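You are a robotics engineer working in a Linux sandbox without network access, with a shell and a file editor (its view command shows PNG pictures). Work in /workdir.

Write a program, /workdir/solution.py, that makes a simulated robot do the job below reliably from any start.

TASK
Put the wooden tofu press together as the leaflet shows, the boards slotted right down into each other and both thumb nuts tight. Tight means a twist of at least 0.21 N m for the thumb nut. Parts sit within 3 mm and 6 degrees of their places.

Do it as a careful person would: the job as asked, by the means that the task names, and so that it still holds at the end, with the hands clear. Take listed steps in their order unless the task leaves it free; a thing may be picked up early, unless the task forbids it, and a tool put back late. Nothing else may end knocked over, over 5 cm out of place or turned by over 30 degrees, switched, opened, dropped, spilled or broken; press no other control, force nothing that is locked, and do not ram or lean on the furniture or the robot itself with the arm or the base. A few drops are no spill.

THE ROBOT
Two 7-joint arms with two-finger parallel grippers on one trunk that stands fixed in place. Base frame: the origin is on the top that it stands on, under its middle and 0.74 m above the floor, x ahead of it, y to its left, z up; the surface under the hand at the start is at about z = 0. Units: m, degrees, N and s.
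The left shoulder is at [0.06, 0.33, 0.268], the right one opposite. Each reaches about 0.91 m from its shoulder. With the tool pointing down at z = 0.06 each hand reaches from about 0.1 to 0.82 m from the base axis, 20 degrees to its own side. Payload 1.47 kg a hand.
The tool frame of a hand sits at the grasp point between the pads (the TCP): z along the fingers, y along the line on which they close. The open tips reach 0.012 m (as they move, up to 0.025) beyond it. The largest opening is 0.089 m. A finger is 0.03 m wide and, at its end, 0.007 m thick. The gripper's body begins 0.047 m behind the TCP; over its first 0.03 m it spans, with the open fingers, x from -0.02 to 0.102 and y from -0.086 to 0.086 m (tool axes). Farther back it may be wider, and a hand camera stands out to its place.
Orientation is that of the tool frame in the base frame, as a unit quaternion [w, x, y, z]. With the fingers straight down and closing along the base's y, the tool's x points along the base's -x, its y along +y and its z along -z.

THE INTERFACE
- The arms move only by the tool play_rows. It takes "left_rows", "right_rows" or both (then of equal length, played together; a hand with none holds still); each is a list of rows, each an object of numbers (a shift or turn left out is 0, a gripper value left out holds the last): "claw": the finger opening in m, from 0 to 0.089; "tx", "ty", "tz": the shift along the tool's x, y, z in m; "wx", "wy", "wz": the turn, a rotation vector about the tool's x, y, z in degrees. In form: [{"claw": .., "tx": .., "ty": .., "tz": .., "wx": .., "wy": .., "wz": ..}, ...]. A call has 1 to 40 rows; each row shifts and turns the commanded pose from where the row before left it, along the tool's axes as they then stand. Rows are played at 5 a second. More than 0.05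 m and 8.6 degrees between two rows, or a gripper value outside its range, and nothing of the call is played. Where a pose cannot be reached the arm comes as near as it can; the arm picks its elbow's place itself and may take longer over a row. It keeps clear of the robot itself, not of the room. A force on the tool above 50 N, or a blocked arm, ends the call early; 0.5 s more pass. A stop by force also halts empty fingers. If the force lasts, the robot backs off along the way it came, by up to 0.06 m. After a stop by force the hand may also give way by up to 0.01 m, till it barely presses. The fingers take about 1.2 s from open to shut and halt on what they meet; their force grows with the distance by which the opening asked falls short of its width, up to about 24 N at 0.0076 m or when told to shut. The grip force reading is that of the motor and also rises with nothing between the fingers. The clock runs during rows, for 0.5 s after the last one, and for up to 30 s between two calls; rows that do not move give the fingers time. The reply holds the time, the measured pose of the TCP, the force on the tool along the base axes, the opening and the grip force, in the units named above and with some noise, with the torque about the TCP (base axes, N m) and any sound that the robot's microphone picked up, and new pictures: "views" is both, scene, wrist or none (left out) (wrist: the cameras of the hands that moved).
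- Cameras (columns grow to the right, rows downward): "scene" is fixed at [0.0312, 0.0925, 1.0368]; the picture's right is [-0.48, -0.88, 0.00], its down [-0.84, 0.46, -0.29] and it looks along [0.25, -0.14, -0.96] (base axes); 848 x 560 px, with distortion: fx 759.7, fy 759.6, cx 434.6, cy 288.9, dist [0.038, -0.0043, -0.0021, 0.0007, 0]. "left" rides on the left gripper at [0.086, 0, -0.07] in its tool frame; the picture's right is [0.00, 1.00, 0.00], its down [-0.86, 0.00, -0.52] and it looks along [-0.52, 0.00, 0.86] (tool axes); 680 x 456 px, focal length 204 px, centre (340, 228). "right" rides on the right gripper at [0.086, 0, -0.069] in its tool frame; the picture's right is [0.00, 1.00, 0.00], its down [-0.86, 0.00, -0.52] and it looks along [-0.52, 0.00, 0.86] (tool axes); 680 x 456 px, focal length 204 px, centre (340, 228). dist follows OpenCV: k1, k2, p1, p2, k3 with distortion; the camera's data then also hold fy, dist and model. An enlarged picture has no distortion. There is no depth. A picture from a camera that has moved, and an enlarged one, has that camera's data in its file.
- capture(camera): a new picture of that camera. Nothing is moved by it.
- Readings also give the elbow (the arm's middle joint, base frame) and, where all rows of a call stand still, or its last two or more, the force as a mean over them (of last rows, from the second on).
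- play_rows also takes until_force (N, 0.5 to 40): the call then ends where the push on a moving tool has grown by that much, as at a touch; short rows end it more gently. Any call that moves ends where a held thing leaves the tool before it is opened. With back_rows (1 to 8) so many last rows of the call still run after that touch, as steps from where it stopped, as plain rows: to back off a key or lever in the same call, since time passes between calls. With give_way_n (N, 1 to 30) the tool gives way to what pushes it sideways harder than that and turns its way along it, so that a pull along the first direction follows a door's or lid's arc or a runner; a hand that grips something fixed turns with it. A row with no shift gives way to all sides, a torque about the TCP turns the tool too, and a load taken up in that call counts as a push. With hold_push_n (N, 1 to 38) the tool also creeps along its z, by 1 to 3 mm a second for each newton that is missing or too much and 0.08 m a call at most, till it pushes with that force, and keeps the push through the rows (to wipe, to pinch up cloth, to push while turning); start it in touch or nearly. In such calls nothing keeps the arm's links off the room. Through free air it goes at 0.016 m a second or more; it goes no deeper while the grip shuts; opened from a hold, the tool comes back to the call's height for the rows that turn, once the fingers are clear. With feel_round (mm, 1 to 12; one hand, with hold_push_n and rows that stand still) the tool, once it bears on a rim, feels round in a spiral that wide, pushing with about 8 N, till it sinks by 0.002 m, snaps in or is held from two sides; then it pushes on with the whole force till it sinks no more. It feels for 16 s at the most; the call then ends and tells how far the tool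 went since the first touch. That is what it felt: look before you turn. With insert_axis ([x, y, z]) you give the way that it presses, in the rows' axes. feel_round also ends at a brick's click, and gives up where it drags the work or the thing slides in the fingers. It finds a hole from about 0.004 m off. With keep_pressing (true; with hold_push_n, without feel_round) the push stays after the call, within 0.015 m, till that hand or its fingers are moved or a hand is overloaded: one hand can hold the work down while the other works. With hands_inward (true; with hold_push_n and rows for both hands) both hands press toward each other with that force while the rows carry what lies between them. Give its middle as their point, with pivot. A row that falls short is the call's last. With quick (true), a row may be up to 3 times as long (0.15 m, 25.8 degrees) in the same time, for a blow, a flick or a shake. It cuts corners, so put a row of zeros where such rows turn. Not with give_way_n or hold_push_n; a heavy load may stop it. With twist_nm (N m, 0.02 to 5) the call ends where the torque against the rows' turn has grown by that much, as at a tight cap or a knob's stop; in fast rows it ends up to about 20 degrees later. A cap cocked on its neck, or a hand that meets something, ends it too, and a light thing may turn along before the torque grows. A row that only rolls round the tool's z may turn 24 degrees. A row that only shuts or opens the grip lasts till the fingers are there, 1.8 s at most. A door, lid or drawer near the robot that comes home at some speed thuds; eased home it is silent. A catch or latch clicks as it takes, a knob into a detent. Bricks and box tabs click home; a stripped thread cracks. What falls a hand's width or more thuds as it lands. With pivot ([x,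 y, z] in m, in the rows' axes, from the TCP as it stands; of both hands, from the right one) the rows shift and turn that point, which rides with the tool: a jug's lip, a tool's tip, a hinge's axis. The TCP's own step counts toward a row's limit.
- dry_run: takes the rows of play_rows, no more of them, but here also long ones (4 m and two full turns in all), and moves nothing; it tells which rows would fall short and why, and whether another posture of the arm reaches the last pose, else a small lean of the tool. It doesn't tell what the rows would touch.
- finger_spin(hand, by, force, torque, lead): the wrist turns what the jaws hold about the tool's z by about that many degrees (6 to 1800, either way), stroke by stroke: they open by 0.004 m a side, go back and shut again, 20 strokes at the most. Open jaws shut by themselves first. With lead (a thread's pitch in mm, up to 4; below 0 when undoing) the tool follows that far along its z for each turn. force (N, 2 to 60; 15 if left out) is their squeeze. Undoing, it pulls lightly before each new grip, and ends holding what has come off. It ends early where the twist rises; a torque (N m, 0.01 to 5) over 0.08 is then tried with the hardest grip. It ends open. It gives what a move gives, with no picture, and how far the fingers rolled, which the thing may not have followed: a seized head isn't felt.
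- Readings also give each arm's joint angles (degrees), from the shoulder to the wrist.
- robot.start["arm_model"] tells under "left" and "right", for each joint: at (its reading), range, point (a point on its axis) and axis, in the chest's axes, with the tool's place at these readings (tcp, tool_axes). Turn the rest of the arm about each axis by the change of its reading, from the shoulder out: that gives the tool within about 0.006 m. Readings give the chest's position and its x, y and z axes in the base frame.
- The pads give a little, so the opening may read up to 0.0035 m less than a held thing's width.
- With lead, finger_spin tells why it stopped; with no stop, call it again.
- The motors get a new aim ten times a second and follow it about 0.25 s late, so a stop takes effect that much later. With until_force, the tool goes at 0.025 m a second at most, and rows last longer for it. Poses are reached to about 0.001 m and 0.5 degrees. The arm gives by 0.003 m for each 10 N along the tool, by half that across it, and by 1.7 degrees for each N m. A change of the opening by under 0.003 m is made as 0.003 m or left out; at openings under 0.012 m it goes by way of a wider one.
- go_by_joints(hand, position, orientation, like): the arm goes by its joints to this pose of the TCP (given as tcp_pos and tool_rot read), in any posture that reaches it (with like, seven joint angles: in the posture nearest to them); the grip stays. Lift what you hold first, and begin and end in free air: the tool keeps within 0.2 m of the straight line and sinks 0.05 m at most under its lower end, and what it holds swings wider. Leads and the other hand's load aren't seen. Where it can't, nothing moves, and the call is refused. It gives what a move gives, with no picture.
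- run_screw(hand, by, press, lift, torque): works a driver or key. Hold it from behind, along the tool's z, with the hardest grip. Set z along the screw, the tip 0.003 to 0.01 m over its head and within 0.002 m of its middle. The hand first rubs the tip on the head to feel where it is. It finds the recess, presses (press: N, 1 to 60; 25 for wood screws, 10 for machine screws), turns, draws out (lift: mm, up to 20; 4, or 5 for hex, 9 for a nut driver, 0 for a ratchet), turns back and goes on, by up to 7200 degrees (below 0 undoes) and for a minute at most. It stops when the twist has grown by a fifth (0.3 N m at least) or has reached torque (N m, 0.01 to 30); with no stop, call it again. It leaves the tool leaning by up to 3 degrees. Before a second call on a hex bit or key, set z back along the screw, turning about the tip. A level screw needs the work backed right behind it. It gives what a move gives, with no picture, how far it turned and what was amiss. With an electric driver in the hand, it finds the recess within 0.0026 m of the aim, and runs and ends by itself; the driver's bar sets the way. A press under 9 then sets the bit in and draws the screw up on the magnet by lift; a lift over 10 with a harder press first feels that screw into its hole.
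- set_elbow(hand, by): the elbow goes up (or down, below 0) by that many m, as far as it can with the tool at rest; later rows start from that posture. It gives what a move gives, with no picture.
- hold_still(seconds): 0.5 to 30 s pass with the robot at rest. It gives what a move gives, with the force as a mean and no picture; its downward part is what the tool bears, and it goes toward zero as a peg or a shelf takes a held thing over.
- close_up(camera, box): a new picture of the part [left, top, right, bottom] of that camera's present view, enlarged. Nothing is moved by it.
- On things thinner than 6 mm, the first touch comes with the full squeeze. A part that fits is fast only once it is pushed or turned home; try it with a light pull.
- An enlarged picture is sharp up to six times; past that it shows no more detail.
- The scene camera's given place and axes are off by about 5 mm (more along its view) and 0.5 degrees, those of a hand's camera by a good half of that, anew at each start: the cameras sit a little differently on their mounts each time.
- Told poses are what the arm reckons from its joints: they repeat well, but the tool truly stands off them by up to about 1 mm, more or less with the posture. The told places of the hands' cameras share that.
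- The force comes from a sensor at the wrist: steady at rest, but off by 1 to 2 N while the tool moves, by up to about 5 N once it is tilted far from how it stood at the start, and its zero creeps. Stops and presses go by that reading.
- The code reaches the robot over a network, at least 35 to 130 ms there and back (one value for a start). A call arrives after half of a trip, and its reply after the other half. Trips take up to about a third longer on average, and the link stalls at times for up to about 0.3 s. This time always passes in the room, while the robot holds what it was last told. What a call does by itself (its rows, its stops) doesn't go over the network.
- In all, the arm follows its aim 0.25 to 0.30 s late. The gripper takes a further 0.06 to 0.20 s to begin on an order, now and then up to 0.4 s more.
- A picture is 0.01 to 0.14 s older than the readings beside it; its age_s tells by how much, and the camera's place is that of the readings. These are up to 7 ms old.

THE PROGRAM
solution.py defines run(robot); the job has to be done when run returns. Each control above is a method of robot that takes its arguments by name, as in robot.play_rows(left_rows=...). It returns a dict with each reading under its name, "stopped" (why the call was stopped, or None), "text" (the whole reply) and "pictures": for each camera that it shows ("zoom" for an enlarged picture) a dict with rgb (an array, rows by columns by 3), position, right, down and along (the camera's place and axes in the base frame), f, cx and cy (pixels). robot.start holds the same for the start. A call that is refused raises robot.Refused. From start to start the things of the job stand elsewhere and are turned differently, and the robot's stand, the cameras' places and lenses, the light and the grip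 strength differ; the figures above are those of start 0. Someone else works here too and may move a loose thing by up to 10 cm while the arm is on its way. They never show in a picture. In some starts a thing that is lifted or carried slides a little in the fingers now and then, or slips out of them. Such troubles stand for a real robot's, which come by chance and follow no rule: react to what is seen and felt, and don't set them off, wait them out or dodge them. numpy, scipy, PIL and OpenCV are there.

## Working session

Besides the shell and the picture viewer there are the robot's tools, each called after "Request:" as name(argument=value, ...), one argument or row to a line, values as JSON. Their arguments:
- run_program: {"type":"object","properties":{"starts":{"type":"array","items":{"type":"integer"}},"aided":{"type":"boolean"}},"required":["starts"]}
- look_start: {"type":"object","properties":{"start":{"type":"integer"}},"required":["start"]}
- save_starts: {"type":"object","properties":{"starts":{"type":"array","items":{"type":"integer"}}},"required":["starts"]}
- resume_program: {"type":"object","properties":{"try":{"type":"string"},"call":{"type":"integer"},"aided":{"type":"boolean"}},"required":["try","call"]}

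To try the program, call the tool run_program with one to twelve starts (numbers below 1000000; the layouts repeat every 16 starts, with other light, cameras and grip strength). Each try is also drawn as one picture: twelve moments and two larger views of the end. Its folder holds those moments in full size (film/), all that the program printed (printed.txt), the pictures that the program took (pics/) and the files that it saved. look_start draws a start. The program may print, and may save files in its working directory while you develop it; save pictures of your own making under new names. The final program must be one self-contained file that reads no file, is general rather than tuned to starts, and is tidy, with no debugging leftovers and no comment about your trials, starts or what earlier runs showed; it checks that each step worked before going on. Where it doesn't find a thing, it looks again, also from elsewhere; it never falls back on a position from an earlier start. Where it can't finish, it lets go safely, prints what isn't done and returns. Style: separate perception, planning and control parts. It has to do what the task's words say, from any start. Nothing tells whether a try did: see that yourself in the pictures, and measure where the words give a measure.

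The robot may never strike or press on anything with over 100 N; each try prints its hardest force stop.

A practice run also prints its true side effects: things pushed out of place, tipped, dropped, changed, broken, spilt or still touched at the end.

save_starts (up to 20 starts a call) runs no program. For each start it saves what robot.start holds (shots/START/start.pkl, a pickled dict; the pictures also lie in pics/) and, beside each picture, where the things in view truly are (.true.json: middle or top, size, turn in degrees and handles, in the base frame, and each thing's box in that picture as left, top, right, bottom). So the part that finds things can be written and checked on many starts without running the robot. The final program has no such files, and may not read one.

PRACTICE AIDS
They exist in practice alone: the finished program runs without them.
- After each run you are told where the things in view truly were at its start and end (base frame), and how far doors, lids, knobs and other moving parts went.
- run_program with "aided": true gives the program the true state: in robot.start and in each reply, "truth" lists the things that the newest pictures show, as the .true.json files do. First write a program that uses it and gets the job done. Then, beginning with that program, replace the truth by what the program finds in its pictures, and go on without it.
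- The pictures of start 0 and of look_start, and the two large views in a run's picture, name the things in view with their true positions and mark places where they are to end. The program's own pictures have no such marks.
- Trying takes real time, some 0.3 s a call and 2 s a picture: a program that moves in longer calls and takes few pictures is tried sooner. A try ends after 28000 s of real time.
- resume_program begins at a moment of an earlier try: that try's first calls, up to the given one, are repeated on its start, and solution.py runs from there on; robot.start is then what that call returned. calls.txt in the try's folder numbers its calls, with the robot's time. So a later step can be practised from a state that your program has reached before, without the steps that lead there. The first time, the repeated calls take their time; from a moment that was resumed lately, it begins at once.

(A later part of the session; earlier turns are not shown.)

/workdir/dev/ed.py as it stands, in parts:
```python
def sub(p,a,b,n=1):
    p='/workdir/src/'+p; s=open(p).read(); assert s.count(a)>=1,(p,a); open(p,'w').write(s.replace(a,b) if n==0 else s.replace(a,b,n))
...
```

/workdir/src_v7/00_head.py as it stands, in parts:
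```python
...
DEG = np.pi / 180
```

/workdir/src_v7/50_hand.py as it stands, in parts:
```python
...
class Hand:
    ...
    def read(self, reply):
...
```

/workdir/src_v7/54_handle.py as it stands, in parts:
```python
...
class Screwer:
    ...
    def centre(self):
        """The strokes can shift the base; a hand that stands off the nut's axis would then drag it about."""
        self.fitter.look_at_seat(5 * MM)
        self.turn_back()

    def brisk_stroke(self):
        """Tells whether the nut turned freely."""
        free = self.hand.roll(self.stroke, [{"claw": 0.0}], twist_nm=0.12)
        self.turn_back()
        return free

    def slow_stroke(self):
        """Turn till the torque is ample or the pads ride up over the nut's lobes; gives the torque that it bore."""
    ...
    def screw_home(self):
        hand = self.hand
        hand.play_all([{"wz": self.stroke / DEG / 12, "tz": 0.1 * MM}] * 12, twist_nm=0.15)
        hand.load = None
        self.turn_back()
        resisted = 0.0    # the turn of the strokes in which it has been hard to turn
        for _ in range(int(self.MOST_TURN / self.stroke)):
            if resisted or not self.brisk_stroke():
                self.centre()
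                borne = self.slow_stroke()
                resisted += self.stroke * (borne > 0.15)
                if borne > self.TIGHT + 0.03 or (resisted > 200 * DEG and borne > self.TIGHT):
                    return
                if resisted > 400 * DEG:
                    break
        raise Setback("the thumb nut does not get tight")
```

```bash
cd /workdir; sed -n 258,300p runs/047_start119/log.txt | cut -c1-170; sed -n 500,512p runs/047_start119/calls.txt | cut -c1-250; cat src/50_hand.py
```

```text
 489  836.0   gripped 30.8 28.1 [0.05 0.   0.13 0.   0.01 0.  ]
 492  840.5   see#175 held0.5 s0.95 w0.94 n194 [ 0.01 -0.   -0.02  0.01  0.06 -0.08] 
 492  840.5   see#176 held6.0 s0.95 w0.94 n194 [ 0.03 -0.   -0.03  0.01  0.07 -0.08] 
 492  840.5 -- FIT thumb nut
 496  847.3   see#177 base s0.91 w0.80 n183 [-0.68  0.08 -0.32  0.   -0.01 -0.05] 
 499  849.5   see#178 held0.5 s0.96 w0.95 n216 [-0.02  0.03 -0.02  0.01 -0.01  0.02] 
 499  849.5   see#179 held6.0 s0.96 w0.95 n216 [-0.02  0.02 -0.02  0.   -0.07  0.1 ] 
 499  849.5   see#180 base s0.80 w0.75 n133 [ 0.21 -0.13 -0.33 -0.   -0.    0.03] 
 500  852.3   lined 14 [-0.19  0.2  -0.3   0.3   0.33 -0.05]
 502  852.3   see#181 held0.5 s0.91 w0.89 n259 [-0.01  0.03 -0.04  0.01 -0.04  0.03] 
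 502  852.3   see#182 held6.0 s0.91 w0.89 n259 [ 0.02 -0.   -0.03  0.01 -0.02  0.01] 
 502  852.3   see#183 base s1.00 w1.00 n94 [-0.04  0.2  -0.14 -0.    0.    0.01] 
 502  852.3   lined 14 [-0.21 -0.05 -0.15  0.23  0.23 -0.  ]
 503  855.1   stop left row 7:  F [-0.1  0.9  1.2] op 30.8 z 160.1
 505  855.1   see#184 held0.5 s0.89 w0.87 n279 [ 0.01  0.03 -0.06  0.03 -0.13 -0.06] 
 505  855.1   see#185 held6.0 s0.89 w0.87 n279 [ 0.03  0.   -0.04  0.03 -0.09 -0.09] 
 505  855.1   see#186 base s1.00 w1.00 n91 [-0.27  0.02 -0.05  0.    0.    0.07] 
 505  855.1   lowered -3: [ 0.43 -0.01  6.62  0.16  0.06 -0.  ] F [-0.1  0.9  1.2] op 30.8
 564  988.9   stop left row 4: the torque grew by the amount asked F [ 0.8 -0.5  0.9] op 31.5 z 153.6
 568  992.3   see#187 base s0.85 w0.81 n96 [17.05  1.48  0.01 -0.    0.    1.19] 
 606 1033.8   SLOW after 27 borne 0.022 rest -0.002 tw 2 0 2 3 0 2 2 1 2 3 1 -1 1 1 1 0 2 -1 2 -1 2 2 0 0 2 -2 1 | op 15 15 15 15 15 15 15 15 15 15 15 15 15 15 15 15 15 1
 619 1059.9   stop left row 5: the torque grew by the amount asked F [-0.3  1.1  0.9] op 31.5 z 152.8
 623 1063.5   see#188 base s1.00 w1.00 n86 [ 1.74 -0.24 -0.1  -0.    0.    0.03] 
 646 1089.9   SLOW after 33 borne 0.345 rest 0.000 tw 10 13 10 17 20 17 18 27 31 34 36 37 | op 8 8 8 8 8 8 8 8 8 8 8 12 | Fz 5.0
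 650 1093.1   see#189 base s1.00 w1.00 n114 [ 0.06  0.04  0.06  0.    0.   -0.06] 
 650 1093.1   see#190 seated s0.91 w0.88 n407 [ 0.42 -0.15 -0.97 -0.04  0.09  1.68] 
 653 1099.2 peak MB 429
 653 1099.2 >>> The press is together.
 653 1099.2 real 1125 s
500 852.3 s play_rows
501 852.4 s close_up
502 852.5 s close_up
503 855.1 s play_rows
504 855.2 s close_up
505 855.3 s close_up
506 859.1 s play_rows
507 861.5 s play_rows
508 863.1 s play_rows
509 865.4 s play_rows
510 867.2 s play_rows
511 869.2 s play_rows
512 871.2 s play_rows
# =============================================================================
# Control
# =============================================================================


class Setback(Exception):
    """Something did not work out; the text says what."""


class Misfit(Setback):
    """A close look has shown that a plan does not fit; nothing has been disturbed."""


class Hand:
    """One arm with its gripper and its camera."""

    SWING = 60 * DEG       # the most that a joint turns in one move by joints
    SHARPEST = 6.0         # the most useful enlargement

    def __init__(self, robot, name):
        self.robot, self.name = robot, name
        chest = pose(robot.start["chest position"], squared_up(np.transpose(robot.start["chest axes"])))
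        self.arm = Arm(robot.start["arm_model"][name], chest)
        self.read(robot.start)
        picture = robot.start["pictures"][name]
        self.mount = self.told_mount = inverse(self.tool) @ told_frame(picture)
        self.wide = View(picture, self.camera)
        self.load = None     # the grasp in which it holds a part, as last seen
        self.lay = None      # the pose in which that part lay
        self.taken = None    # that part's pose in the tool's frame as it was taken, or after it last slid

    def read(self, reply):
        w, *xyz = reply[f"{self.name}_tool_rot"]
        self.tool = pose(reply[f"{self.name}_tcp_pos"], Rotation.from_quat([*xyz, w]).as_matrix())
        self.posture = np.radians(reply[f"{self.name}_joint angles"])
        self.opening = reply[f"{self.name}_gripper_width"]
        self.force = reply[f"{self.name}_force"]
        self.twist = -self.tool[:3, 2] @ reply[f"{self.name}_wrist_torque"]
        self.stopped = reply.get("stopped")
        return reply

    @property
    def camera(self):
        return self.tool @ self.mount

    @property
    def blocker(self):
        return gripper_shape(round(self.opening, 3)), self.tool

    @property
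    def part(self):
        """The pose of the part that the hand holds."""
        return self.tool @ self.load.held

    @property
    def downward(self):
        """The way straight down, in the tool's axes."""
        return (-self.tool[2, :3]).tolist()

    @property
    def blockers(self):
        return [self.blocker] + ([(self.load.kind.shape, self.part)] if self.load else [])

    @property
    def outline(self):
        """Points all over the hand and its load, in the tool's frame."""
        points = hand_points(self.opening, 0.018)
        return np.r_[points, apply(self.load.held, self.load.kind.shape.skin(0.012))] if self.load else points

    def check_load(self):
        if self.load and abs(self.opening - self.load.width) > 4 * MM:
            name, self.load = self.load.kind.name, None
            raise Setback(f"the {name} is not between the fingers")

    def play(self, rows, **options):
        return self.read(self.robot.play_rows(**{f"{self.name}_rows": rows}, **options))

    @staticmethod
    def rows_between(start, end, step):
        way = offset(start, end)
        count = int(max(np.linalg.norm(way[:3]) / step, np.linalg.norm(way[3:]) / (4 * DEG))) + 1
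        shares = [np.r_[way[:3] @ pose(turn=way[3:] * k / count)[:3, :3], way[3:] / DEG] / count for k in range(count)]
        return [dict(zip(("tx", "ty", "tz", "wx", "wy", "wz"), share.tolist())) for share in shares]

    def play_all(self, rows, **options):
        """Play the rows and a still one; tells whether nothing stopped them."""
        rows = rows + [{}]
        for first in range(0, len(rows), 40):
            self.play(rows[first:first + 40], **options)
            if self.stopped:
                return False
        return True

    def move(self, *goals, step=0.02, **options):
        """Go straight from goal to goal, by that step a row; tells whether the tool got there."""
        legs = zip((self.tool, *goals), goals)
        rows = [row for leg in legs for row in self.rows_between(*leg, step)]
        return self.play_all(rows, **options) and distance(self.tool, goals[-1]) < 5 * MM

    def go(self, *goals, step=0.02, **options):
        """Like move, where nothing should be in the way."""
        arrived = self.move(*goals, step=step, **options)
        if not (arrived or self.stopped) and distance(self.tool, goals[-1]) < 12 * MM:    # a push had bent the arm
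            arrived = self.move(goals[-1], step=step, **options)
        self.check_load()
        if not arrived and distance(self.tool, goals[-1]) > 3 * MM:
            self.arm.stalls += [] if self.stopped else [self.posture]
            raise Setback(f"the {self.name} hand was stopped on its way")

    def rise(self):
        """Go straight up till the hand and its load are above everything."""
        lack = CARRY_LEVEL - apply(self.tool, self.outline)[:, 2].min()
        if lack > 5 * MM:
            self.move(raised(self.tool, lack), step=0.01)

    def ease_to(self, goal, **options):
        """Come down on the goal from just above, so that the arm's play lies along the vertical."""
        above = raised(goal, 4 * MM)
        rows = self.rows_between(self.tool, above, 0.012) + [{}] + self.rows_between(above, goal, 2.1 * MM)
        return self.play_all(rows, **options)

    def set_opening(self, opening):
        self.play([{"claw": float(opening)}])

    def let_go(self, opening):
        self.set_opening(opening)
        self.load = None

    def swing(self, postures):
        """Go by the joints through the postures, as long as the arm keeps to them."""
        for goal in postures:
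            pieces = int(np.abs(goal - self.posture).max() / self.SWING) + 1
            for posture in np.linspace(self.posture, goal, pieces + 1)[1:]:
                tool = self.arm.forward(posture[None])[0][0]
                *xyz, w = Rotation.from_matrix(tool[:3, :3]).as_quat().tolist()
                try:
                    self.read(self.robot.go_by_joints(hand=self.name, position=tool[:3, 3].tolist(),
                                                      orientation=[w, *xyz], like=np.degrees(posture).tolist()))
                except self.robot.Refused:
                    return
                if self.stopped or self.arm.apart(posture, self.posture) > 0.035:
                    return

    def roll(self, angle, first=(), **options):
        """Turn briskly about the tool's axis, after the rows given first; tells whether nothing stopped that."""
        count = int(abs(angle) / (24 * DEG)) + 1
        return self.play_all([*first] + [{"wz": angle / DEG / count}] * count, **options)

    def feel_round(self, push):
        """Push straight down and feel for the way in."""
        self.play([{}] * 10, hold_push_n=push, feel_round=2, insert_axis=self.downward)

    def mean_twist(self, count):
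        """The torque with which the tool turns something about its axis, as a mean of readings at rest."""
        twists = []
        for _ in range(count):
            self.play([{}])
            twists.append(self.twist)
        return np.mean(twists)

    def viewed(self, picture):
        """The picture as a view; its axes also tell the tool's turn more finely than the readings do."""
        self.tool = pose(self.tool[:3, 3], (told_frame(picture) @ inverse(self.told_mount))[:3, :3])
        return View(picture, self.camera)

    def glance(self):
        """The camera's whole view."""
        return self.viewed(self.robot.capture(camera=self.name)["pictures"][self.name])

    def look_at(self, points, margin=8 * MM):
        """An enlarged view of the points and of that much round them."""
        local = apply(inverse(self.camera), points)
        depth = np.maximum(local[:, 2:], 0.03)
        size = self.wide.size
        low, high = (np.clip(bound(self.wide.centre + self.wide.focal * (local[:, :2] + sign * margin) / depth, 0),
                             0, size) for bound, sign in ((np.min, -1), (np.max, 1)))
        half = size / 2 * max(((high - low) / size).max(), 1 / self.SHARPEST)
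        return self.viewed(self.close_up(np.clip((low + high) / 2, half, size - half), half))

    def close_up(self, middle, half):
        box = np.r_[middle - half, middle + half].round(1).tolist()
        return self.robot.close_up(camera=self.name, box=box)["pictures"]["zoom"]

    def scan(self):
        """The whole view, and a sharper one of the work area, pieced together from enlarged pictures."""
        wide = self.glance()
        half, tiles = wide.size // 8, []
        middle = np.clip(wide.project(np.array([0.295, -0.05, 0])), half * (3, 2), wide.size - half * (3, 2))
        for row, column in itertools.product((-1, 1), (-2, 0, 2)):
            centre = middle.astype(int) + half * (column, row)
            (left, top), (right, bottom), tile = centre - half, centre + half, self.close_up(centre, half)
            tiles.append({**tile, "rgb": tile["rgb"] * (wide.rgb[top:bottom, left:right].mean() / tile["rgb"].mean())})
        rgb = np.vstack([np.hstack([tile["rgb"] for tile in row]) for row in (tiles[:3], tiles[3:])])
        return wide, self.viewed({**tiles[0], "rgb": rgb})

    def calibrate(self):
        """Find how the camera really sits, from how it sees the open fingers."""
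        shape = open_fingers_shape()
        view = self.look_at(apply(self.tool, shape.samples[:, :3]), 12 * MM)
        fit = fit_edges([view], shape, self.tool, [3 * MM, 3 * MM, 5 * MM] + 3 * [0.6 * DEG], view.frame)
        self.mount = inverse(fit.pose) @ view.frame
        return fit
```

```bash
cd /workdir; python3 - <<'E'
exec(open('/workdir/dev/ed.py').read())
sub('54_handle.py',"""        for _ in range(int(self.MOST_TURN / self.stroke)):
            if resisted or not self.brisk_stroke():
                self.centre()
                borne = self.slow_stroke()
                resisted += self.stroke * (borne > 0.15)
                if borne > self.TIGHT + 0.03 or (resisted > 200 * DEG and borne > self.TIGHT):
                    return
                if resisted > 400 * DEG:
                    break
""","""        for count in range(int(self.MOST_TURN / self.stroke)):
            free = not resisted and self.brisk_stroke()
            if not free or count % 6 == 3:
                self.centre()
            if not free:
                borne = self.slow_stroke()
                resisted += self.stroke * (borne > 0.15)
                if borne > self.TIGHT + 0.03 or (resisted > 200 * DEG and borne > self.TIGHT):
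                    return
                if resisted > 400 * DEG:
                    break
""")
E
python3 dev/build.py dev/dbg.py
```

```text
2872 lines
```

Request:
run_program(
  starts=[128,129,130,131,132,133],
)

```text
start 128: the program ran to its end; ended at 1094 s after 635 calls; force stops 0; side effects: none; picture: runs/048_start128/film.png
truly, at the start (base frame, m): tofu press base middle [0.266, 0.01, 0.067], turned 79.0 degrees; drain plate middle [0.169, 0.215, 0.006], turned -87.0 degrees; long side board middle [0.403, -0.149, 0.04], turned 176.0 degrees; short end board middle [0.352, -0.304, 0.035], turned -156.0 degrees; long side board middle [0.4, -0.191, 0.04], turned 176.0 degrees; short end board middle [0.369, -0.343, 0.035], turned -156.0 degrees; wooden plunger middle [0.423, 0.221, 0.029], turned -93.0 degrees; press bar middle [0.451, -0.002, 0.007], turned 95.0 degrees; rubber buffer middle [0.342, 0.241, 0.008], turned 53.0 degrees; rubber buffer middle [0.213, 0.302, 0.008], turned 35.0 degrees; thumb nut middle [0.212, -0.161, 0.009], turned 72.0 degrees; thumb nut middle [0.147, -0.216, 0.009], turned 69.0 degrees; iron pot prong middle [0.345, 0.425, 0.044], turned -180.0 degrees; iron pot prong middle [0.345, 0.465, 0.044], turned -180.0 degrees; long board rack middle [0.402, -0.17, 0.01], turned -94.0 degrees; leaflet middle [0.606, 0.021, 0.133], turned -91.0 degrees
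truly, at the end (base frame, m): tofu press base middle [0.265, 0.011, 0.067], turned 79.0 degrees; long side board middle [0.232, 0.017, 0.043], turned -101.0 degrees; short end board middle [0.276, 0.064, 0.048], turned -11.0 degrees; long side board middle [0.298, 0.005, 0.043], turned -101.0 degrees; short end board middle [0.255, -0.043, 0.048], turned -11.0 degrees; wooden plunger middle [0.266, 0.009, 0.064], turned -101.0 degrees; press bar middle [0.265, 0.011, 0.102], turned 79.0 degrees; rubber buffer middle [0.249, -0.075, 0.117], turned 65.0 degrees; rubber buffer middle [0.281, 0.097, 0.117], turned 89.0 degrees; thumb nut middle [0.248, -0.075, 0.134], turned 163.0 degrees; thumb nut middle [0.281, 0.098, 0.134], turned 96.0 degrees
Setback: the thumb nut is not where it was.
The press is together.

start 129: the program ran to its end; ended at 1376 s after 828 calls; force stops 0; side effects: none; picture: runs/048_start129/film.png
truly, at the start (base frame, m): tofu press base middle [0.199, 0.028, 0.067], turned -20.0 degrees; drain plate middle [0.26, 0.236, 0.006], turned -56.0 degrees; long side board middle [0.328, -0.145, 0.04], turned 174.0 degrees; short end board middle [0.307, -0.281, 0.035], turned -167.0 degrees; long side board middle [0.323, -0.187, 0.04], turned 174.0 degrees; short end board middle [0.317, -0.322, 0.035], turned -167.0 degrees; wooden plunger middle [0.42, 0.226, 0.029], turned -118.0 degrees; press bar middle [0.381, 0.014, 0.007], turned -78.0 degrees; rubber buffer middle [0.185, -0.115, 0.008], turned 107.0 degrees; rubber buffer middle [0.112, 0.188, 0.008], turned 31.0 degrees; thumb nut middle [0.079, -0.102, 0.009], turned 173.0 degrees; thumb nut middle [0.083, -0.153, 0.009], turned 99.0 degrees;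 leaflet middle [0.593, 0.09, 0.133], turned -90.0 degrees; long board rack middle [0.325, -0.166, 0.01], turned -96.0 degrees; iron pot prong middle [0.345, 0.425, 0.044], turned -180.0 degrees; short board rack middle [0.312, -0.302, 0.01], turned -77.0 degrees
truly, at the end (base frame, m): tofu press base middle [0.199, 0.026, 0.067], turned -21.0 degrees; long side board middle [0.187, -0.006, 0.043], turned 159.0 degrees; short end board middle [0.149, 0.045, 0.048], turned 69.0 degrees; long side board middle [0.211, 0.057, 0.043], turned 159.0 degrees; short end board middle [0.25, 0.006, 0.048], turned 69.0 degrees; wooden plunger middle [0.2, 0.024, 0.064], turned -21.0 degrees; press bar middle [0.199, 0.025, 0.102], turned -21.0 degrees; rubber buffer middle [0.281, -0.007, 0.117], turned -126.0 degrees; rubber buffer middle [0.117, 0.057, 0.117], turned 159.0 degrees; thumb nut middle [0.281, -0.006, 0.134], turned 177.0 degrees; thumb nut middle [0.117, 0.058, 0.134], turned 108.0 degrees
Setback: the buffer is not where it was.
Setback: the base is not where it was.
Setback: the base is not where it was.
Setback: the base is not where it was.
Setback: the base is not where it was.
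Setback: the base is not where it was.
Setback: the base is not where it was.
The press is together.

start 130: the program ran to its end; ended at 1279 s after 716 calls; force stops 0; side effects: none; picture: runs/048_start130/film.png
truly, at the start (base frame, m): tofu press base middle [0.211, -0.056, 0.067], turned -90.0 degrees; drain plate middle [0.203, 0.185, 0.006], turned 130.0 degrees; long side board middle [0.271, -0.213, 0.04], turned 176.0 degrees; short end board middle [0.267, -0.344, 0.035], turned 170.0 degrees; long side board middle [0.268, -0.255, 0.04], turned 176.0 degrees; short end board middle [0.259, -0.385, 0.035], turned 170.0 degrees; wooden plunger middle [0.346, 0.179, 0.029], turned 13.0 degrees; press bar middle [0.329, -0.044, 0.007], turned 79.0 degrees; rubber buffer middle [-0.031, 0.235, 0.008], turned 0.0 degrees; rubber buffer middle [0.198, 0.091, 0.008], turned -7.0 degrees; thumb nut middle [0.039, -0.095, 0.009], turned -53.0 degrees; thumb nut middle [0.147, -0.223, 0.009], turned 81.0 degrees; leaflet middle [0.545, -0.019, 0.133], turned -97.0 degrees; long board rack middle [0.27, -0.234, 0.01], turned -94.0 degrees; short board rack middle [0.263, -0.364, 0.01], turned -100.0 degrees; iron pot prong middle [0.295, 0.375, 0.044], turned -180.0 degrees
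truly, at the end (base frame, m): tofu press base middle [0.211, -0.055, 0.067], turned -89.0 degrees; long side board middle [0.245, -0.055, 0.043], turned 91.0 degrees; short end board middle [0.21, -0.001, 0.048], turned 1.0 degrees; long side board middle [0.177, -0.056, 0.043], turned 91.0 degrees; short end board middle [0.212, -0.109, 0.048], turned -179.0 degrees; wooden plunger middle [0.211, -0.057, 0.064], turned -89.0 degrees; press bar middle [0.211, -0.055, 0.102], turned 91.0 degrees; rubber buffer middle [0.21, 0.032, 0.117], turned -89.0 degrees; thumb nut middle [0.212, -0.143, 0.134], turned -68.0 degrees; thumb nut middle [0.21, 0.033, 0.134], turned -96.0 degrees
Setback: the left arm finds no free way.
Setback: the left arm finds no free way.
Setback: the base is not where it was.
The press is together.

start 131: the program ran to its end; ended at 1143 s after 689 calls; force stops 0; side effects: none; picture: runs/048_start131/film.png
truly, at the start (base frame, m): tofu press base middle [0.273, 0.028, 0.067], turned -80.0 degrees; drain plate middle [0.069, 0.206, 0.006], turned -75.0 degrees; long side board middle [0.36, -0.144, 0.04], turned -169.0 degrees; short end board middle [0.317, -0.276, 0.035], turned -176.0 degrees; long side board middle [0.368, -0.185, 0.04], turned -169.0 degrees; short end board middle [0.319, -0.318, 0.035], turned -176.0 degrees; wooden plunger middle [0.348, 0.27, 0.029], turned 160.0 degrees; press bar middle [0.408, 0.068, 0.007], turned -86.0 degrees; rubber buffer middle [0.148, 0.046, 0.008], turned 154.0 degrees; rubber buffer middle [0.074, 0.015, 0.008], turned 145.0 degrees; thumb nut middle [0.12, -0.142, 0.009], turned 148.0 degrees; thumb nut middle [0.169, -0.233, 0.009], turned 76.0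 degrees; long board rack middle [0.364, -0.165, 0.01], turned -79.0 degrees; leaflet middle [0.593, 0.036, 0.133], turned -87.0 degrees; short board rack middle [0.318, -0.297, 0.01], turned -86.0 degrees; iron pot prong middle [0.345, 0.425, 0.044], turned -180.0 degrees
truly, at the end (base frame, m): tofu press base middle [0.273, 0.03, 0.067], turned -80.0 degrees; long side board middle [0.24, 0.024, 0.043], turned -80.0 degrees; short end board middle [0.283, -0.023, 0.048], turned -170.0 degrees; long side board middle [0.307, 0.036, 0.043], turned -80.0 degrees; short end board middle [0.264, 0.083, 0.048], turned -170.0 degrees; wooden plunger middle [0.275, 0.029, 0.064], turned 100.0 degrees; press bar middle [0.274, 0.029, 0.102], turned -80.0 degrees; rubber buffer middle [0.289, -0.057, 0.117], turned 86.0 degrees; rubber buffer middle [0.258, 0.116, 0.117], turned 66.0 degrees; thumb nut middle [0.289, -0.057, 0.134], turned -109.0 degrees; thumb nut middle [0.258, 0.117, 0.134], turned -71.0 degrees
Setback: the buffer is not where it was.
Setback: the base is not where it was.
The press is together.

start 132: the program ran to its end; ended at 1293 s after 773 calls; force stops 0; side effects: none; picture: runs/048_start132/film.png
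truly, at the start (base frame, m): tofu press base middle [0.268, -0.062, 0.067], turned -102.0 degrees; drain plate middle [0.373, 0.162, 0.006], turned -34.0 degrees; long side board middle [0.378, -0.263, 0.04], turned -178.0 degrees; short end board middle [0.191, -0.402, 0.035], turned -159.0 degrees; long side board middle [0.379, -0.305, 0.04], turned -178.0 degrees; short end board middle [0.206, -0.441, 0.035], turned -159.0 degrees; wooden plunger middle [0.135, 0.213, 0.029], turned 47.0 degrees; press bar middle [0.38, -0.085, 0.007], turned -90.0 degrees; rubber buffer middle [0.422, -0.129, 0.008], turned 113.0 degrees; rubber buffer middle [0.129, -0.031, 0.008], turned 61.0 degrees; thumb nut middle [0.191, -0.275, 0.009], turned 71.0 degrees; thumb nut middle [0.314, -0.378, 0.009], turned 78.0 degrees; leaflet middle [0.554, -0.014, 0.133], turned -91.0 degrees; short board rack middle [0.199, -0.421, 0.01], turned -69.0 degrees; iron pot prong middle [0.345, 0.325, 0.044], turned -180.0 degrees; iron pot prong middle [0.345, 0.365, 0.044], turned -180.0 degrees
truly, at the end (base frame, m): tofu press base middle [0.261, -0.059, 0.067], turned -105.0 degrees; long side board middle [0.228, -0.05, 0.043], turned -105.0 degrees; short end board middle [0.274, -0.006, 0.048], turned -15.0 degrees; long side board middle [0.294, -0.067, 0.043], turned -105.0 degrees; short end board middle [0.247, -0.111, 0.048], turned 165.0 degrees; wooden plunger middle [0.26, -0.057, 0.064], turned -105.0 degrees; press bar middle [0.261, -0.058, 0.102], turned 75.0 degrees; rubber buffer middle [0.239, -0.144, 0.117], turned 29.0 degrees; rubber buffer middle [0.283, 0.027, 0.117], turned 165.0 degrees; thumb nut middle [0.283, 0.026, 0.134], turned 3.0 degrees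; thumb nut middle [0.238, -0.144, 0.134], turned 158.0 degrees
Setback: the right arm finds no free way.
While parking: the right arm finds no free way.
While parking: the right arm finds no free way.
While parking: the right arm finds no free way.
While parking: the right arm finds no free way.
Setback: the right arm finds no free way.
While parking: the right arm finds no free way.
While parking: the right arm finds no free way.
Setback: the base is not where it was.
The press is together.

start 133: the program ran to its end; ended at 1124 s after 674 calls; force stops 0; side effects: none; picture: runs/048_start133/film.png
truly, at the start (base frame, m): tofu press base middle [0.269, 0.007, 0.067], turned -94.0 degrees; drain plate middle [0.254, 0.264, 0.006], turned 7.0 degrees; long side board middle [0.353, -0.154, 0.04], turned 176.0 degrees; short end board middle [0.366, -0.304, 0.035], turned 154.0 degrees; long side board middle [0.35, -0.195, 0.04], turned 176.0 degrees; short end board middle [0.348, -0.342, 0.035], turned 154.0 degrees; wooden plunger middle [0.402, 0.311, 0.029], turned 12.0 degrees; press bar middle [0.388, 0.043, 0.007], turned -86.0 degrees; rubber buffer middle [0.283, 0.195, 0.008], turned -116.0 degrees; rubber buffer middle [0.087, 0.208, 0.008], turned 27.0 degrees; thumb nut middle [0.131, -0.165, 0.009], turned -131.0 degrees; thumb nut middle [0.191, -0.145, 0.009], turned 78.0 degrees; leaflet middle [0.566, -0.088, 0.133], turned -94.0 degrees; long board rack middle [0.351, -0.175, 0.01], turned -94.0 degrees; iron pot prong middle [0.345, 0.425, 0.044], turned -180.0 degrees; short board rack middle [0.357, -0.323, 0.01], turned -116.0 degrees
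truly, at the end (base frame, m): tofu press base middle [0.268, 0.008, 0.067], turned -95.0 degrees; long side board middle [0.234, 0.01, 0.043], turned -95.0 degrees; short end board middle [0.272, 0.062, 0.048], turned -5.0 degrees; long side board middle [0.301, 0.005, 0.043], turned -95.0 degrees; short end board middle [0.262, -0.047, 0.048], turned -5.0 degrees; wooden plunger middle [0.268, 0.006, 0.064], turned -95.0 degrees; press bar middle [0.267, 0.009, 0.102], turned -95.0 degrees; rubber buffer middle [0.26, -0.079, 0.117], turned -77.0 degrees; rubber buffer middle [0.275, 0.096, 0.117], turned 92.0 degrees; thumb nut middle [0.275, 0.095, 0.134], turned 127.0 degrees; thumb nut middle [0.26, -0.08, 0.134], turned 147.0 degrees
Setback: the base is not where it was.
Setback: the base is not where it was.
The press is together.
```

```bash
cd /workdir; for s in 129 130 131 132 133; do echo == $s; grep -B1 "base is not where" runs/048_start$s/log.txt | grep see | cut -c1-150; done; echo; grep -B12 -A3 "no free way" runs/048_start130/log.txt | cut -c1-200 | head -50; echo ==== 132; grep -B14 -A3 "no free way" runs/048_start132/log.txt | cut -c1-200 | head -70
```

```text
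== 129
 547  902.8   see#199 base s0.14 w0.06 n26 [-0.99 12.64  0.1  -0.01 -0.    1.38] 
 589  981.9   see#206 base s0.12 w0.03 n22 [-0.79 11.88  0.06 -0.   -0.    1.36] 
 634 1065.2   see#213 base s0.13 w0.05 n24 [-0.95 11.92  0.1  -0.01 -0.    1.3 ] 
 679 1149.1   see#220 base s0.13 w0.06 n24 [-1.   12.7   0.12 -0.01 -0.    1.81] 
 718 1206.5   see#227 base s0.10 w0.03 n18 [-1.03 11.89  0.05 -0.01 -0.    1.51] 
 756 1270.1   see#234 base s0.13 w0.07 n24 [-1.07 12.35  0.13 -0.01 -0.    1.47] 
== 130
 605 1086.5   see#204 base s0.28 w0.19 n39 [ 0.16  9.69 -0.03 -0.   -0.    0.25] 
== 131
 575  972.6   see#205 base s0.24 w0.20 n43 [-0.58 12.68  0.1  -0.01 -0.    1.55] 
== 132
 518  881.2   see#183 base s0.36 w0.31 n56 [-0.02 12.89 -0.05 -0.   -0.   -0.44] 
== 133
 527  886.5   see#196 base s0.35 w0.32 n55 [ 0.34 14.27 -0.04 -0.    0.    0.18] 
 610 1044.1   see#206 base s0.38 w0.35 n57 [-0.03 13.5  -0.03 -0.    0.    0.11] 

 340  562.2   lined 30 [ 0.01 -0.27 -0.19  0.24  0.19 -0.06]
 342  562.2   see#137 held0.5 s0.81 w0.66 n135 [-0.29 -0.02  0.03 -0.01  0.17  0.  ] 
 342  562.2   see#138 held6.0 s0.87 w0.83 n144 [-0.22 -0.06  0.23 -0.01  0.09  0.  ] 
 342  562.2   see#139 base s1.00 w1.00 n146 [-1.    0.04  0.11  0.01 -0.    0.03] 
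 343  564.3   lined 30 [-0.14  0.12 -0.18 -0.33  0.26 -0.03]
 346  569.5   see#140 held0.5 s0.80 w0.67 n88 [-3.63 -0.06 -0.46 -0.01  0.19 -0.  ] 
 346  569.5   see#141 held6.0 s0.93 w0.88 n125 [-1.7  -0.1  -2.14 -0.02  0.25 -0.  ] 
 346  569.5   see#142 base s0.83 w0.44 n89 [ 1.44 -0.4  -0.65  0.01 -0.   -0.09] 
 346  569.5   lowered -3: [ 1.24  0.16 -0.03 -0.34  0.46  0.  ] F [0.1 0.  2.8] op 21.1
 350  574.1   see#143 base s0.83 w0.77 n175 [-1.55  0.34  0.43  0.02 -0.    0.07] 
 350  574.1   see#144 seated s0.85 w0.83 n229 [-0.41  0.4  -0.01 -0.17  0.1   0.  ] 
 353  595.4 == TAKE buffer left cost 0.9 [-30.07 234.91  -0.01] tilt 0 grasp [  5.55 -30.  ]
 354  597.0 >>> Setback: the left arm finds no free way.
 368  597.0 SURVEY#145 True [('base', 211.0, -56.0, 90), ('buffer', -30.0, 236.0, 0), ('thumb n', 39.0, -94.0, -6), ('thumb n', 148.0, -224.0, -7), ('leaflet', 546.0, -17.0, -97), ('long ra', 270.0, -
 368  597.0 == TAKE buffer left cost 1.5 [-30.45 235.92  -0.01] tilt 0 grasp [  5.55 -30.  ]
 369  648.9 >>> Setback: the left arm finds no free way.
 385  681.7 SURVEY#146 True [('base', 211.0, -57.0, 90), ('buffer', -30.0, 236.0, 0), ('thumb n', 40.0, -96.0, -9), ('thumb n', 148.0, -224.0, -9), ('leaflet', 547.0, -17.0, -97), ('long ra', 270.0, -
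 386  714.2 == TAKE buffer right cost 1.6 [-30.16 235.77  -0.  ] tilt 0 grasp [  3.53 -20.  ]
 393  729.3   see#147 loose s0.94 w0.93 n187 [-0.64  1.07 -0.1   0.    0.    0.  ] 
==== 132
 159  296.9 -- FIT short board
 164  310.4   REFUSED go_by_joints it found no way there; nothing moved
 164  310.4   swing failed right [ 62.  16. -92. 122.  35. 113. -64.] [[  95.   61. -145.  112.   43.  122.  107.]
 [  49.    6.  -74.  125.   35.  113. -124.]
 [  55.  -30.  -14.  144.   -8.   65. -122.]]
 165  310.4   REFUSED go_by_joints it found no way there; nothing moved
 165  310.4   swing failed right [ 62.  16. -92. 122.  35. 113. -64.] [[  58.  -16.  -50.  126.   11.  100. -122.]
 [  55.  -30.  -14.  144.   -8.   65. -122.]]
 166  310.4   REFUSED go_by_joints it found no way there; nothing moved
 166  310.4   swing failed right [ 62.  16. -92. 122.  35. 113. -64.] [[  58.  -16.  -50.  126.   11.  100. -122.]
 [  55.  -30.  -14.  144.   -8.   65. -122.]]
 167  310.4   REFUSED go_by_joints it found no way there; nothing moved
 167  310.4   swing failed right [ 62.  16. -92. 122.  35. 113. -64.] [[  58.  -16.  -50.  126.   11.  100. -122.]
 [  55.  -30.  -14.  144.   -8.   65. -122.]]
 167  310.4 >>> Setback: the right arm finds no free way.
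 168  310.4   REFUSED go_by_joints it found no way there; nothing moved
 168  310.4   swing failed right [ 62.  16. -92. 122.  35. 113. -64.] [[ 80.  -5. -80.  45.   0. 130.   0.]]
 169  310.4   REFUSED go_by_joints it found no way there; nothing moved
 169  310.4   swing failed right [ 62.  16. -92. 122.  35. 113. -64.] [[ 80.  -5. -80.  45.   0. 130.   0.]]
 170  310.4   REFUSED go_by_joints it found no way there; nothing moved
 170  310.4   swing failed right [ 62.  16. -92. 122.  35. 113. -64.] [[ 80.  -5. -80.  45.   0. 130.   0.]]
 171  310.4   REFUSED go_by_joints it found no way there; nothing moved
 171  310.4   swing failed right [ 62.  16. -92. 122.  35. 113. -64.] [[ 80.  -5. -80.  45.   0. 130.   0.]]
 171  310.4 >>> While parking: the right arm finds no free way.
 172  310.4   REFUSED go_by_joints it found no way there; nothing moved
 172  310.4   swing failed right [ 62.  16. -92. 122.  35. 113. -64.] [[ 80.  -5. -80.  45.   0. 130.   0.]]
 173  310.4   REFUSED go_by_joints it found no way there; nothing moved
 173  310.4   swing failed right [ 62.  16. -92. 122.  35. 113. -64.] [[ 80.  -5. -80.  45.   0. 130.   0.]]
 174  310.4   REFUSED go_by_joints it found no way there; nothing moved
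 174  310.4   swing failed right [ 62.  16. -92. 122.  35. 113. -64.] [[ 80.  -5. -80.  45.   0. 130.   0.]]
 175  310.4   REFUSED go_by_joints it found no way there; nothing moved
 175  310.4   swing failed right [ 62.  16. -92. 122.  35. 113. -64.] [[ 80.  -5. -80.  45.   0. 130.   0.]]
 175  310.4 >>> While parking: the right arm finds no free way.
 176  310.4   REFUSED go_by_joints it found no way there; nothing moved
 176  310.4   swing failed right [ 62.  16. -92. 122.  35. 113. -64.] [[ 80.  -5. -80.  45.   0. 130.   0.]]
 177  310.4   REFUSED go_by_joints it found no way there; nothing moved
 177  310.4   swing failed right [ 62.  16. -92. 122.  35. 113. -64.] [[ 80.  -5. -80.  45.   0. 130.   0.]]
 178  310.4   REFUSED go_by_joints it found no way there; nothing moved
 178  310.4   swing failed right [ 62.  16. -92. 122.  35. 113. -64.] [[ 80.  -5. -80.  45.   0. 130.   0.]]
 179  310.4   REFUSED go_by_joints it found no way there; nothing moved
 179  310.4   swing failed right [ 62.  16. -92. 122.  35. 113. -64.] [[ 80.  -5. -80.  45.   0. 130.   0.]]
 179  310.4 >>> While parking: the right arm finds no free way.
 180  310.4   REFUSED go_by_joints it found no way there; nothing moved
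 180  310.4   swing failed right [ 62.  16. -92. 122.  35. 113. -64.] [[ 80.  -5. -80.  45.   0. 130.   0.]]
 181  310.4   REFUSED go_by_joints it found no way there; nothing moved
 181  310.4   swing failed right [ 62.  16. -92. 122.  35. 113. -64.] [[ 80.  -5. -80.  45.   0. 130.   0.]]
 182  310.4   REFUSED go_by_joints it found no way there; nothing moved
 182  310.4   swing failed right [ 62.  16. -92. 122.  35. 113. -64.] [[ 80.  -5. -80.  45.   0. 130.   0.]]
 183  310.4   REFUSED go_by_joints it found no way there; nothing moved
 183  310.4   swing failed right [ 62.  16. -92. 122.  35. 113. -64.] [[ 80.  -5. -80.  45.   0. 130.   0.]]
 183  310.4 >>> While parking: the right arm finds no free way.
 197  310.4 SURVEY#63 True [('base', 265.0, -60.0, 78), ('short b', 188.0, -399.0, 21), ('plunger', 131.0, 215.0, 47), ('press b', 378.0, -84.0, 90), ('buffer', 419.0, -128.0, 0), ('buffer', 126.0, -2
 197  310.4 -- FIT short board
 198  310.4   REFUSED go_by_joints it found no way there; nothing moved
 198  310.4   swing failed right [ 62.  16. -92. 122.  35. 113. -64.] [[ 66. -21. -48. 129.  12. 103. -64.]
 [ 73. -43. -13. 152.  -9.  70.  79.]]
 199  310.4   REFUSED go_by_joints it found no way there; nothing moved
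 199  310.4   swing failed right [ 62.  16. -92. 122.  35. 113. -64.] [[ 66. -21. -48. 129.  12. 103. -64.]
 [ 73. -43. -13. 152.  -9.  70.  79.]]
 200  310.4   REFUSED go_by_joints it found no way there; nothing moved
 200  310.4   swing failed right [ 62.  16. -92. 122.  35. 113. -64.] [[ 66. -21. -48. 129.  12. 103. -64.]
 [ 73. -43. -13. 152.  -9.  70.  79.]]
 201  310.4   REFUSED go_by_joints it found no way there; nothing moved
 201  310.4   swing failed right [ 62.  16. -92. 122.  35. 113. -64.] [[ 66. -21. -48. 129.  12. 103. -64.]
 [ 73. -43. -13. 152.  -9.  70.  79.]]
 201  310.4 >>> Setback: the right arm finds no free way.
 202  310.4   REFUSED go_by_joints it found no way there; nothing moved
 202  310.4   swing failed right [ 62.  16. -92. 122.  35. 113. -64.] [[ 80.  -5. -80.  45.   0. 130.   0.]]
 203  310.4   REFUSED go_by_joints it found no way there; nothing moved
 203  310.4   swing failed right [ 62.  16. -92. 122.  35. 113. -64.] [[ 80.  -5. -80.  45.   0. 130.   0.]]
```

```bash
cd /workdir; cat src/52_crew.py; grep -n "def sight_base" -A14 src/*.py; cat src/32_fit.py
```

```text
class Crew:
    """The two hands, what they know of the work place, and how they get about in it."""

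    LOOKOUT_LEVEL = 0.42

    def __init__(self, robot):
        self.hands = [Hand(robot, name) for name in ("left", "right")]
        self.world = World.unseen([hand.tool[1, 3] for hand in self.hands])
        self.planner = Planner([hand.arm for hand in self.hands], self.world)

    @property
    def carrier(self):
        return next((hand for hand in self.hands if hand.load), None)

    def hand_of(self, arm):
        return next(hand for hand in self.hands if hand.arm is arm)

    def other(self, hand):
        return self.hands[1 - self.hands.index(hand)]

    def wake(self):
        """Get to know the cameras, and lift the hands clear of the table, which has not been seen yet."""
        for hand in self.hands:
            hand.calibrate()
            hand.move(raised(hand.tool, max(0.0, self.LOOKOUT_LEVEL - hand.tool[2, 3])), step=0.04)

    def travel(self, hand, posture):
        """Go to the posture; if the arm insists on a slightly different one for the same pose, that will do."""
        goal = hand.arm.forward(posture[None])[0][0]
        for leeway in (0.035, 0.05, 0.07, 0.09):
            route = self.planner.route(hand.arm, hand.posture, posture, self.other(hand).posture, hand.outline)
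            hand.swing(route or [])
            hand.check_load()
            if distance(hand.tool, goal) < 0.012 and hand.arm.apart(hand.posture, posture) < leeway:
                return
        hand.arm.stalls.append(posture)
        raise Setback(f"the {hand.name} arm finds no free way")

    def park(self, hand, posture=PARKED):
        if hand.arm.apart(hand.posture, posture) > 0.035:
            hand.rise()
            self.travel(hand, posture)

    def park_both(self, posture=PARKED):
        """Park the hands as far as they get, the one that is further out first."""
        for hand in 2 * sorted(self.hands, key=lambda hand: -hand.arm.side * hand.tool[1, 3]):
            try:
                self.park(hand, posture)
            except Setback as setback:
                print(f"While parking: {setback}.")

    def take_stock(self, lookout):
        """Look the whole table over for the base and for the parts that are still to be built in."""
        hints = [hand.tool for hand in self.hands if hand.tool[2, 3] < 0.45] + self.planner.tried[-6:]
        self.park_both()
        self.park_both(lookout)
        wanted = [step.kind for step in self.world.steps_left]
        if self.carrier:
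            wanted.remove(self.carrier.load.kind)
        balls = np.vstack([hand.arm.balls(hand.posture[None])[0][0, BALL_LINKS <= 4] for hand in self.hands])
        scans = [[view.without(hand.blockers + [(MAST, np.eye(4))], balls) for view in hand.scan()]
                 for hand in self.hands]
        survey = Survey(*map(list, zip(*scans)))
        if not survey.update(self.world, wanted, hints):
            raise Setback("the base is not in sight")
src/38_world.py:228:def sight_base(hand, world, views, blockers, doubt):
src/38_world.py-229-    sigma = [doubt, doubt, 1 * MM, 0.1 * DEG, 0.1 * DEG, doubt / 0.17]
src/38_world.py-230-    return fit_edges(views, BASE.shape, world.base.pose, sigma, None,
src/38_world.py-231-                     [*blockers, *hand.blockers, *world.built_solids()])
src/38_world.py-232-
src/38_world.py-233-
src/38_world.py-234-def sight_seated(hand, world, views, kind, place):
src/38_world.py-235-    """How a part that has been let go sits near its place."""
src/38_world.py-236-    sigma = [1.2 * MM, 1.2 * MM, 2.5 * MM, 1 * DEG, 1 * DEG, 1 * DEG]
src/38_world.py-237-    return fit_part(views, kind, place, sigma, None, [hand.blocker] + world.seen_solids())
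@dataclass
class Fit:
    """A fitted pose and how well the pictures bear it out."""
    pose: np.ndarray
    support: float = 0.0     # the share of its edge samples that lie on edges
    count: int = 0           # their number
    weakest: float = 0.0     # that share among the samples that tell the most about any one shift

    @property
    def quality(self):
        return (self.support + self.weakest) / 2

    @property
    def evidence(self):
        """The edge samples that were borne out, less those that were not."""
        return self.count * (2 - 1 / max(self.support, 0.01))


EDGE_CONTRAST = 0.045    # the least colour step that counts as an edge
EDGE_NOISE = 2.0         # pixels; generous, since the errors along one edge go together
SHAPE_ERROR = 0.3 * MM


def seen_edges(view, shape, place, blockers=()):
    """The shape's edge samples that the view should show: points, pixels and normals in the picture."""
    eye = apply(inverse(place), view.eye)
    points, tangents = shape.edges_from(eye)
    keep = ~shape.hides(eye, points, -0.7 * MM)
    points, tangents = apply(place, points[keep]), tangents[keep] @ place[:3, :3].T
    pixels = view.project(points)
    course = view.project(points + 0.1 * MM * tangents) - pixels
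    keep = view.shows(pixels) & (np.linalg.norm(unit(points - view.eye) - tangents, axis=1) > 0.05)
    for other, other_place in blockers:
        back = inverse(other_place)
        keep[keep] = ~other.hides(apply(back, view.eye), apply(back, points[keep]), 1.2 * MM)
    return points[keep], pixels[keep], unit(course[keep])[:, ::-1] * (1, -1)


def edge_slopes(view, points, normals, pivot):
    """How far each edge point moves along its normal, in pixels, as the shape moves about the pivot."""
    local = apply(inverse(view.frame), points)
    depth = local[:, 2:]
    slope = np.c_[normals, -(normals * local[:, :2]).sum(1, keepdims=True) / depth] * view.focal / depth
    slope = slope @ view.frame[:3, :3].T @ pivot[:3, :3]
    return np.c_[slope, np.cross(apply(inverse(pivot), points), slope)]


def nearest_edges(view, pixels, normals, width):
    """For each sample, the way along its normal to the likeliest edge and that edge's contrast."""
    reach = int(np.ceil(2.5 * width)) + 1
    rise, contrast = view.contrast_across(pixels, normals, reach)
    steps = np.arange(-reach + 1, reach)
    peak = (rise[:, 1:-1] >= rise[:, :-2]) & (rise[:, 1:-1] > rise[:, 2:])
    appeal = peak * np.sqrt(contrast[:, 1:-1]) * np.exp(-0.5 * (steps / width) ** 2)
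    best, rows = appeal.argmax(1) + 1, np.arange(len(pixels))
    before, at, after = rise[rows, best - 1], rise[rows, best], rise[rows, best + 1]
    fine = 0.5 * (before - after) / np.minimum(before - 2 * at + after, -1e-6)
    return best - reach + np.clip(fine, -0.5, 0.5), contrast[rows, best] * (appeal.max(1) > 0)


def search_edges(views, shape, guess, sigma, pivot, blockers):
    """The move about the pivot, within the given spreads, that lays the most edges on contrast."""
    reach, slopes, profiles = 60, [], []
    for view in views:
        points, pixels, normals = seen_edges(view, shape, guess, blockers)
        if len(points):
            pick = slice(None, None, 1 + len(points) // 300)
            slopes.append(edge_slopes(view, points[pick], normals[pick], pivot))
            contrast = view.contrast_across(pixels[pick], normals[pick], reach)[1]
            profiles.append(np.tanh(contrast / (4 * EDGE_CONTRAST)))
    if not slopes:
        return np.zeros(6)
    slopes, profiles = np.vstack(slopes) * sigma, np.vstack(profiles)
    profiles -= ndimage.uniform_filter1d(profiles, 15, axis=1, mode="nearest")
    scatter = np.sqrt((slopes ** 2).sum(1).mean())
    # The few samples that alone tell about some freedom get a louder voice.
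    leverage = (slopes @ np.linalg.inv(slopes.T @ slopes + np.eye(6)) * slopes).sum(1)
    votes = (leverage / leverage.sum() + 1 / len(slopes)) / 2
    random, rows = np.random.default_rng(0), np.arange(len(slopes))
    moves = np.zeros((1, 6))
    for shrink, count in ((1.3, 4000), (0.4, 2000), (0.15, 1500), (0.05, 1000)):
        tries = moves[np.arange(count) % len(moves)] + shrink * random.standard_normal((count, 6))
        tries = np.where(random.random((count, 6)) < 0.1, 1.3 * random.standard_normal((count, 6)), tries)
        tries = np.r_[moves, tries * (sigma > 0)]
        smooth = ndimage.gaussian_filter1d(profiles, np.clip(0.2 * shrink * scatter, 0.7, 3.0), axis=1)
        ways = np.clip(np.rint(tries @ slopes.T).astype(int), -reach, reach) + reach
        merit = smooth[rows, ways] @ votes - 0.002 * (tries ** 2).sum(1)
        moves = tries[np.argsort(-merit)[:count // 100]]
    return moves[0] * sigma


def fit_edges(views, shape, guess, sigma, pivot=None, blockers=(), search=True):
    """Refine a shape's pose on the edges of the views.

    sigma holds the guess's uncertainty as shifts along and turns about the pivot's axes; a zero
    keeps that freedom fixed. Blockers are (shape, pose) pairs that may stand in the way.
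    """
    sigma = np.asarray(sigma, float)
    pivot = guess if pivot is None else pivot
    hold = inverse(pivot) @ guess
    move = search_edges(views, shape, guess, sigma, pivot, blockers) if search else np.zeros(6)
    for width in (4.0, 3.0, 2.0, 2.0, 1.5, 1.5, 1.5):
        moved = pivot @ pose(move[:3], move[3:])
        slopes, ways, contrast = [], [], []
        for view in views:
            points, pixels, normals = seen_edges(view, shape, moved @ hold, blockers)
            if len(points):
                slopes.append(edge_slopes(view, points, normals, moved))
                way, strength = nearest_edges(view, pixels, normals, width)
                ways.append(way)
                contrast.append(strength)
        if sum(map(len, ways)) < 12:
            return Fit(guess)
        shifts = np.vstack(slopes)[:, :3]
        slopes, ways, contrast = np.vstack(slopes) * sigma, np.concatenate(ways), np.concatenate(contrast)
        variance = EDGE_NOISE ** 2 + ((SHAPE_ERROR * shifts) ** 2).sum(1)
        trust = np.clip(contrast / EDGE_CONTRAST - 0.5, 0, 2) / 2 / variance
        scaled, step = move / np.maximum(sigma, 1e-12), np.zeros(6)
        for _ in range(4):
            weights = trust / (1 + ((ways - slopes @ step) / (0.45 * width)) ** 2) ** 2
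            normal = slopes.T @ (weights[:, None] * slopes) + np.eye(6)
            step = np.linalg.solve(normal, slopes.T @ (weights * ways) - scaled)
        move = move + step * sigma
        borne = (np.abs(ways - slopes @ step) < 1.3) & (contrast > EDGE_CONTRAST)
    telling = (unit(shifts) @ circle(12)[:6].T) ** 2
    return Fit(pivot @ pose(move[:3], move[3:]) @ hold, borne.mean(), int(borne.sum()),
               (borne @ telling / np.maximum(telling.sum(0), 1e-12)).min())
```

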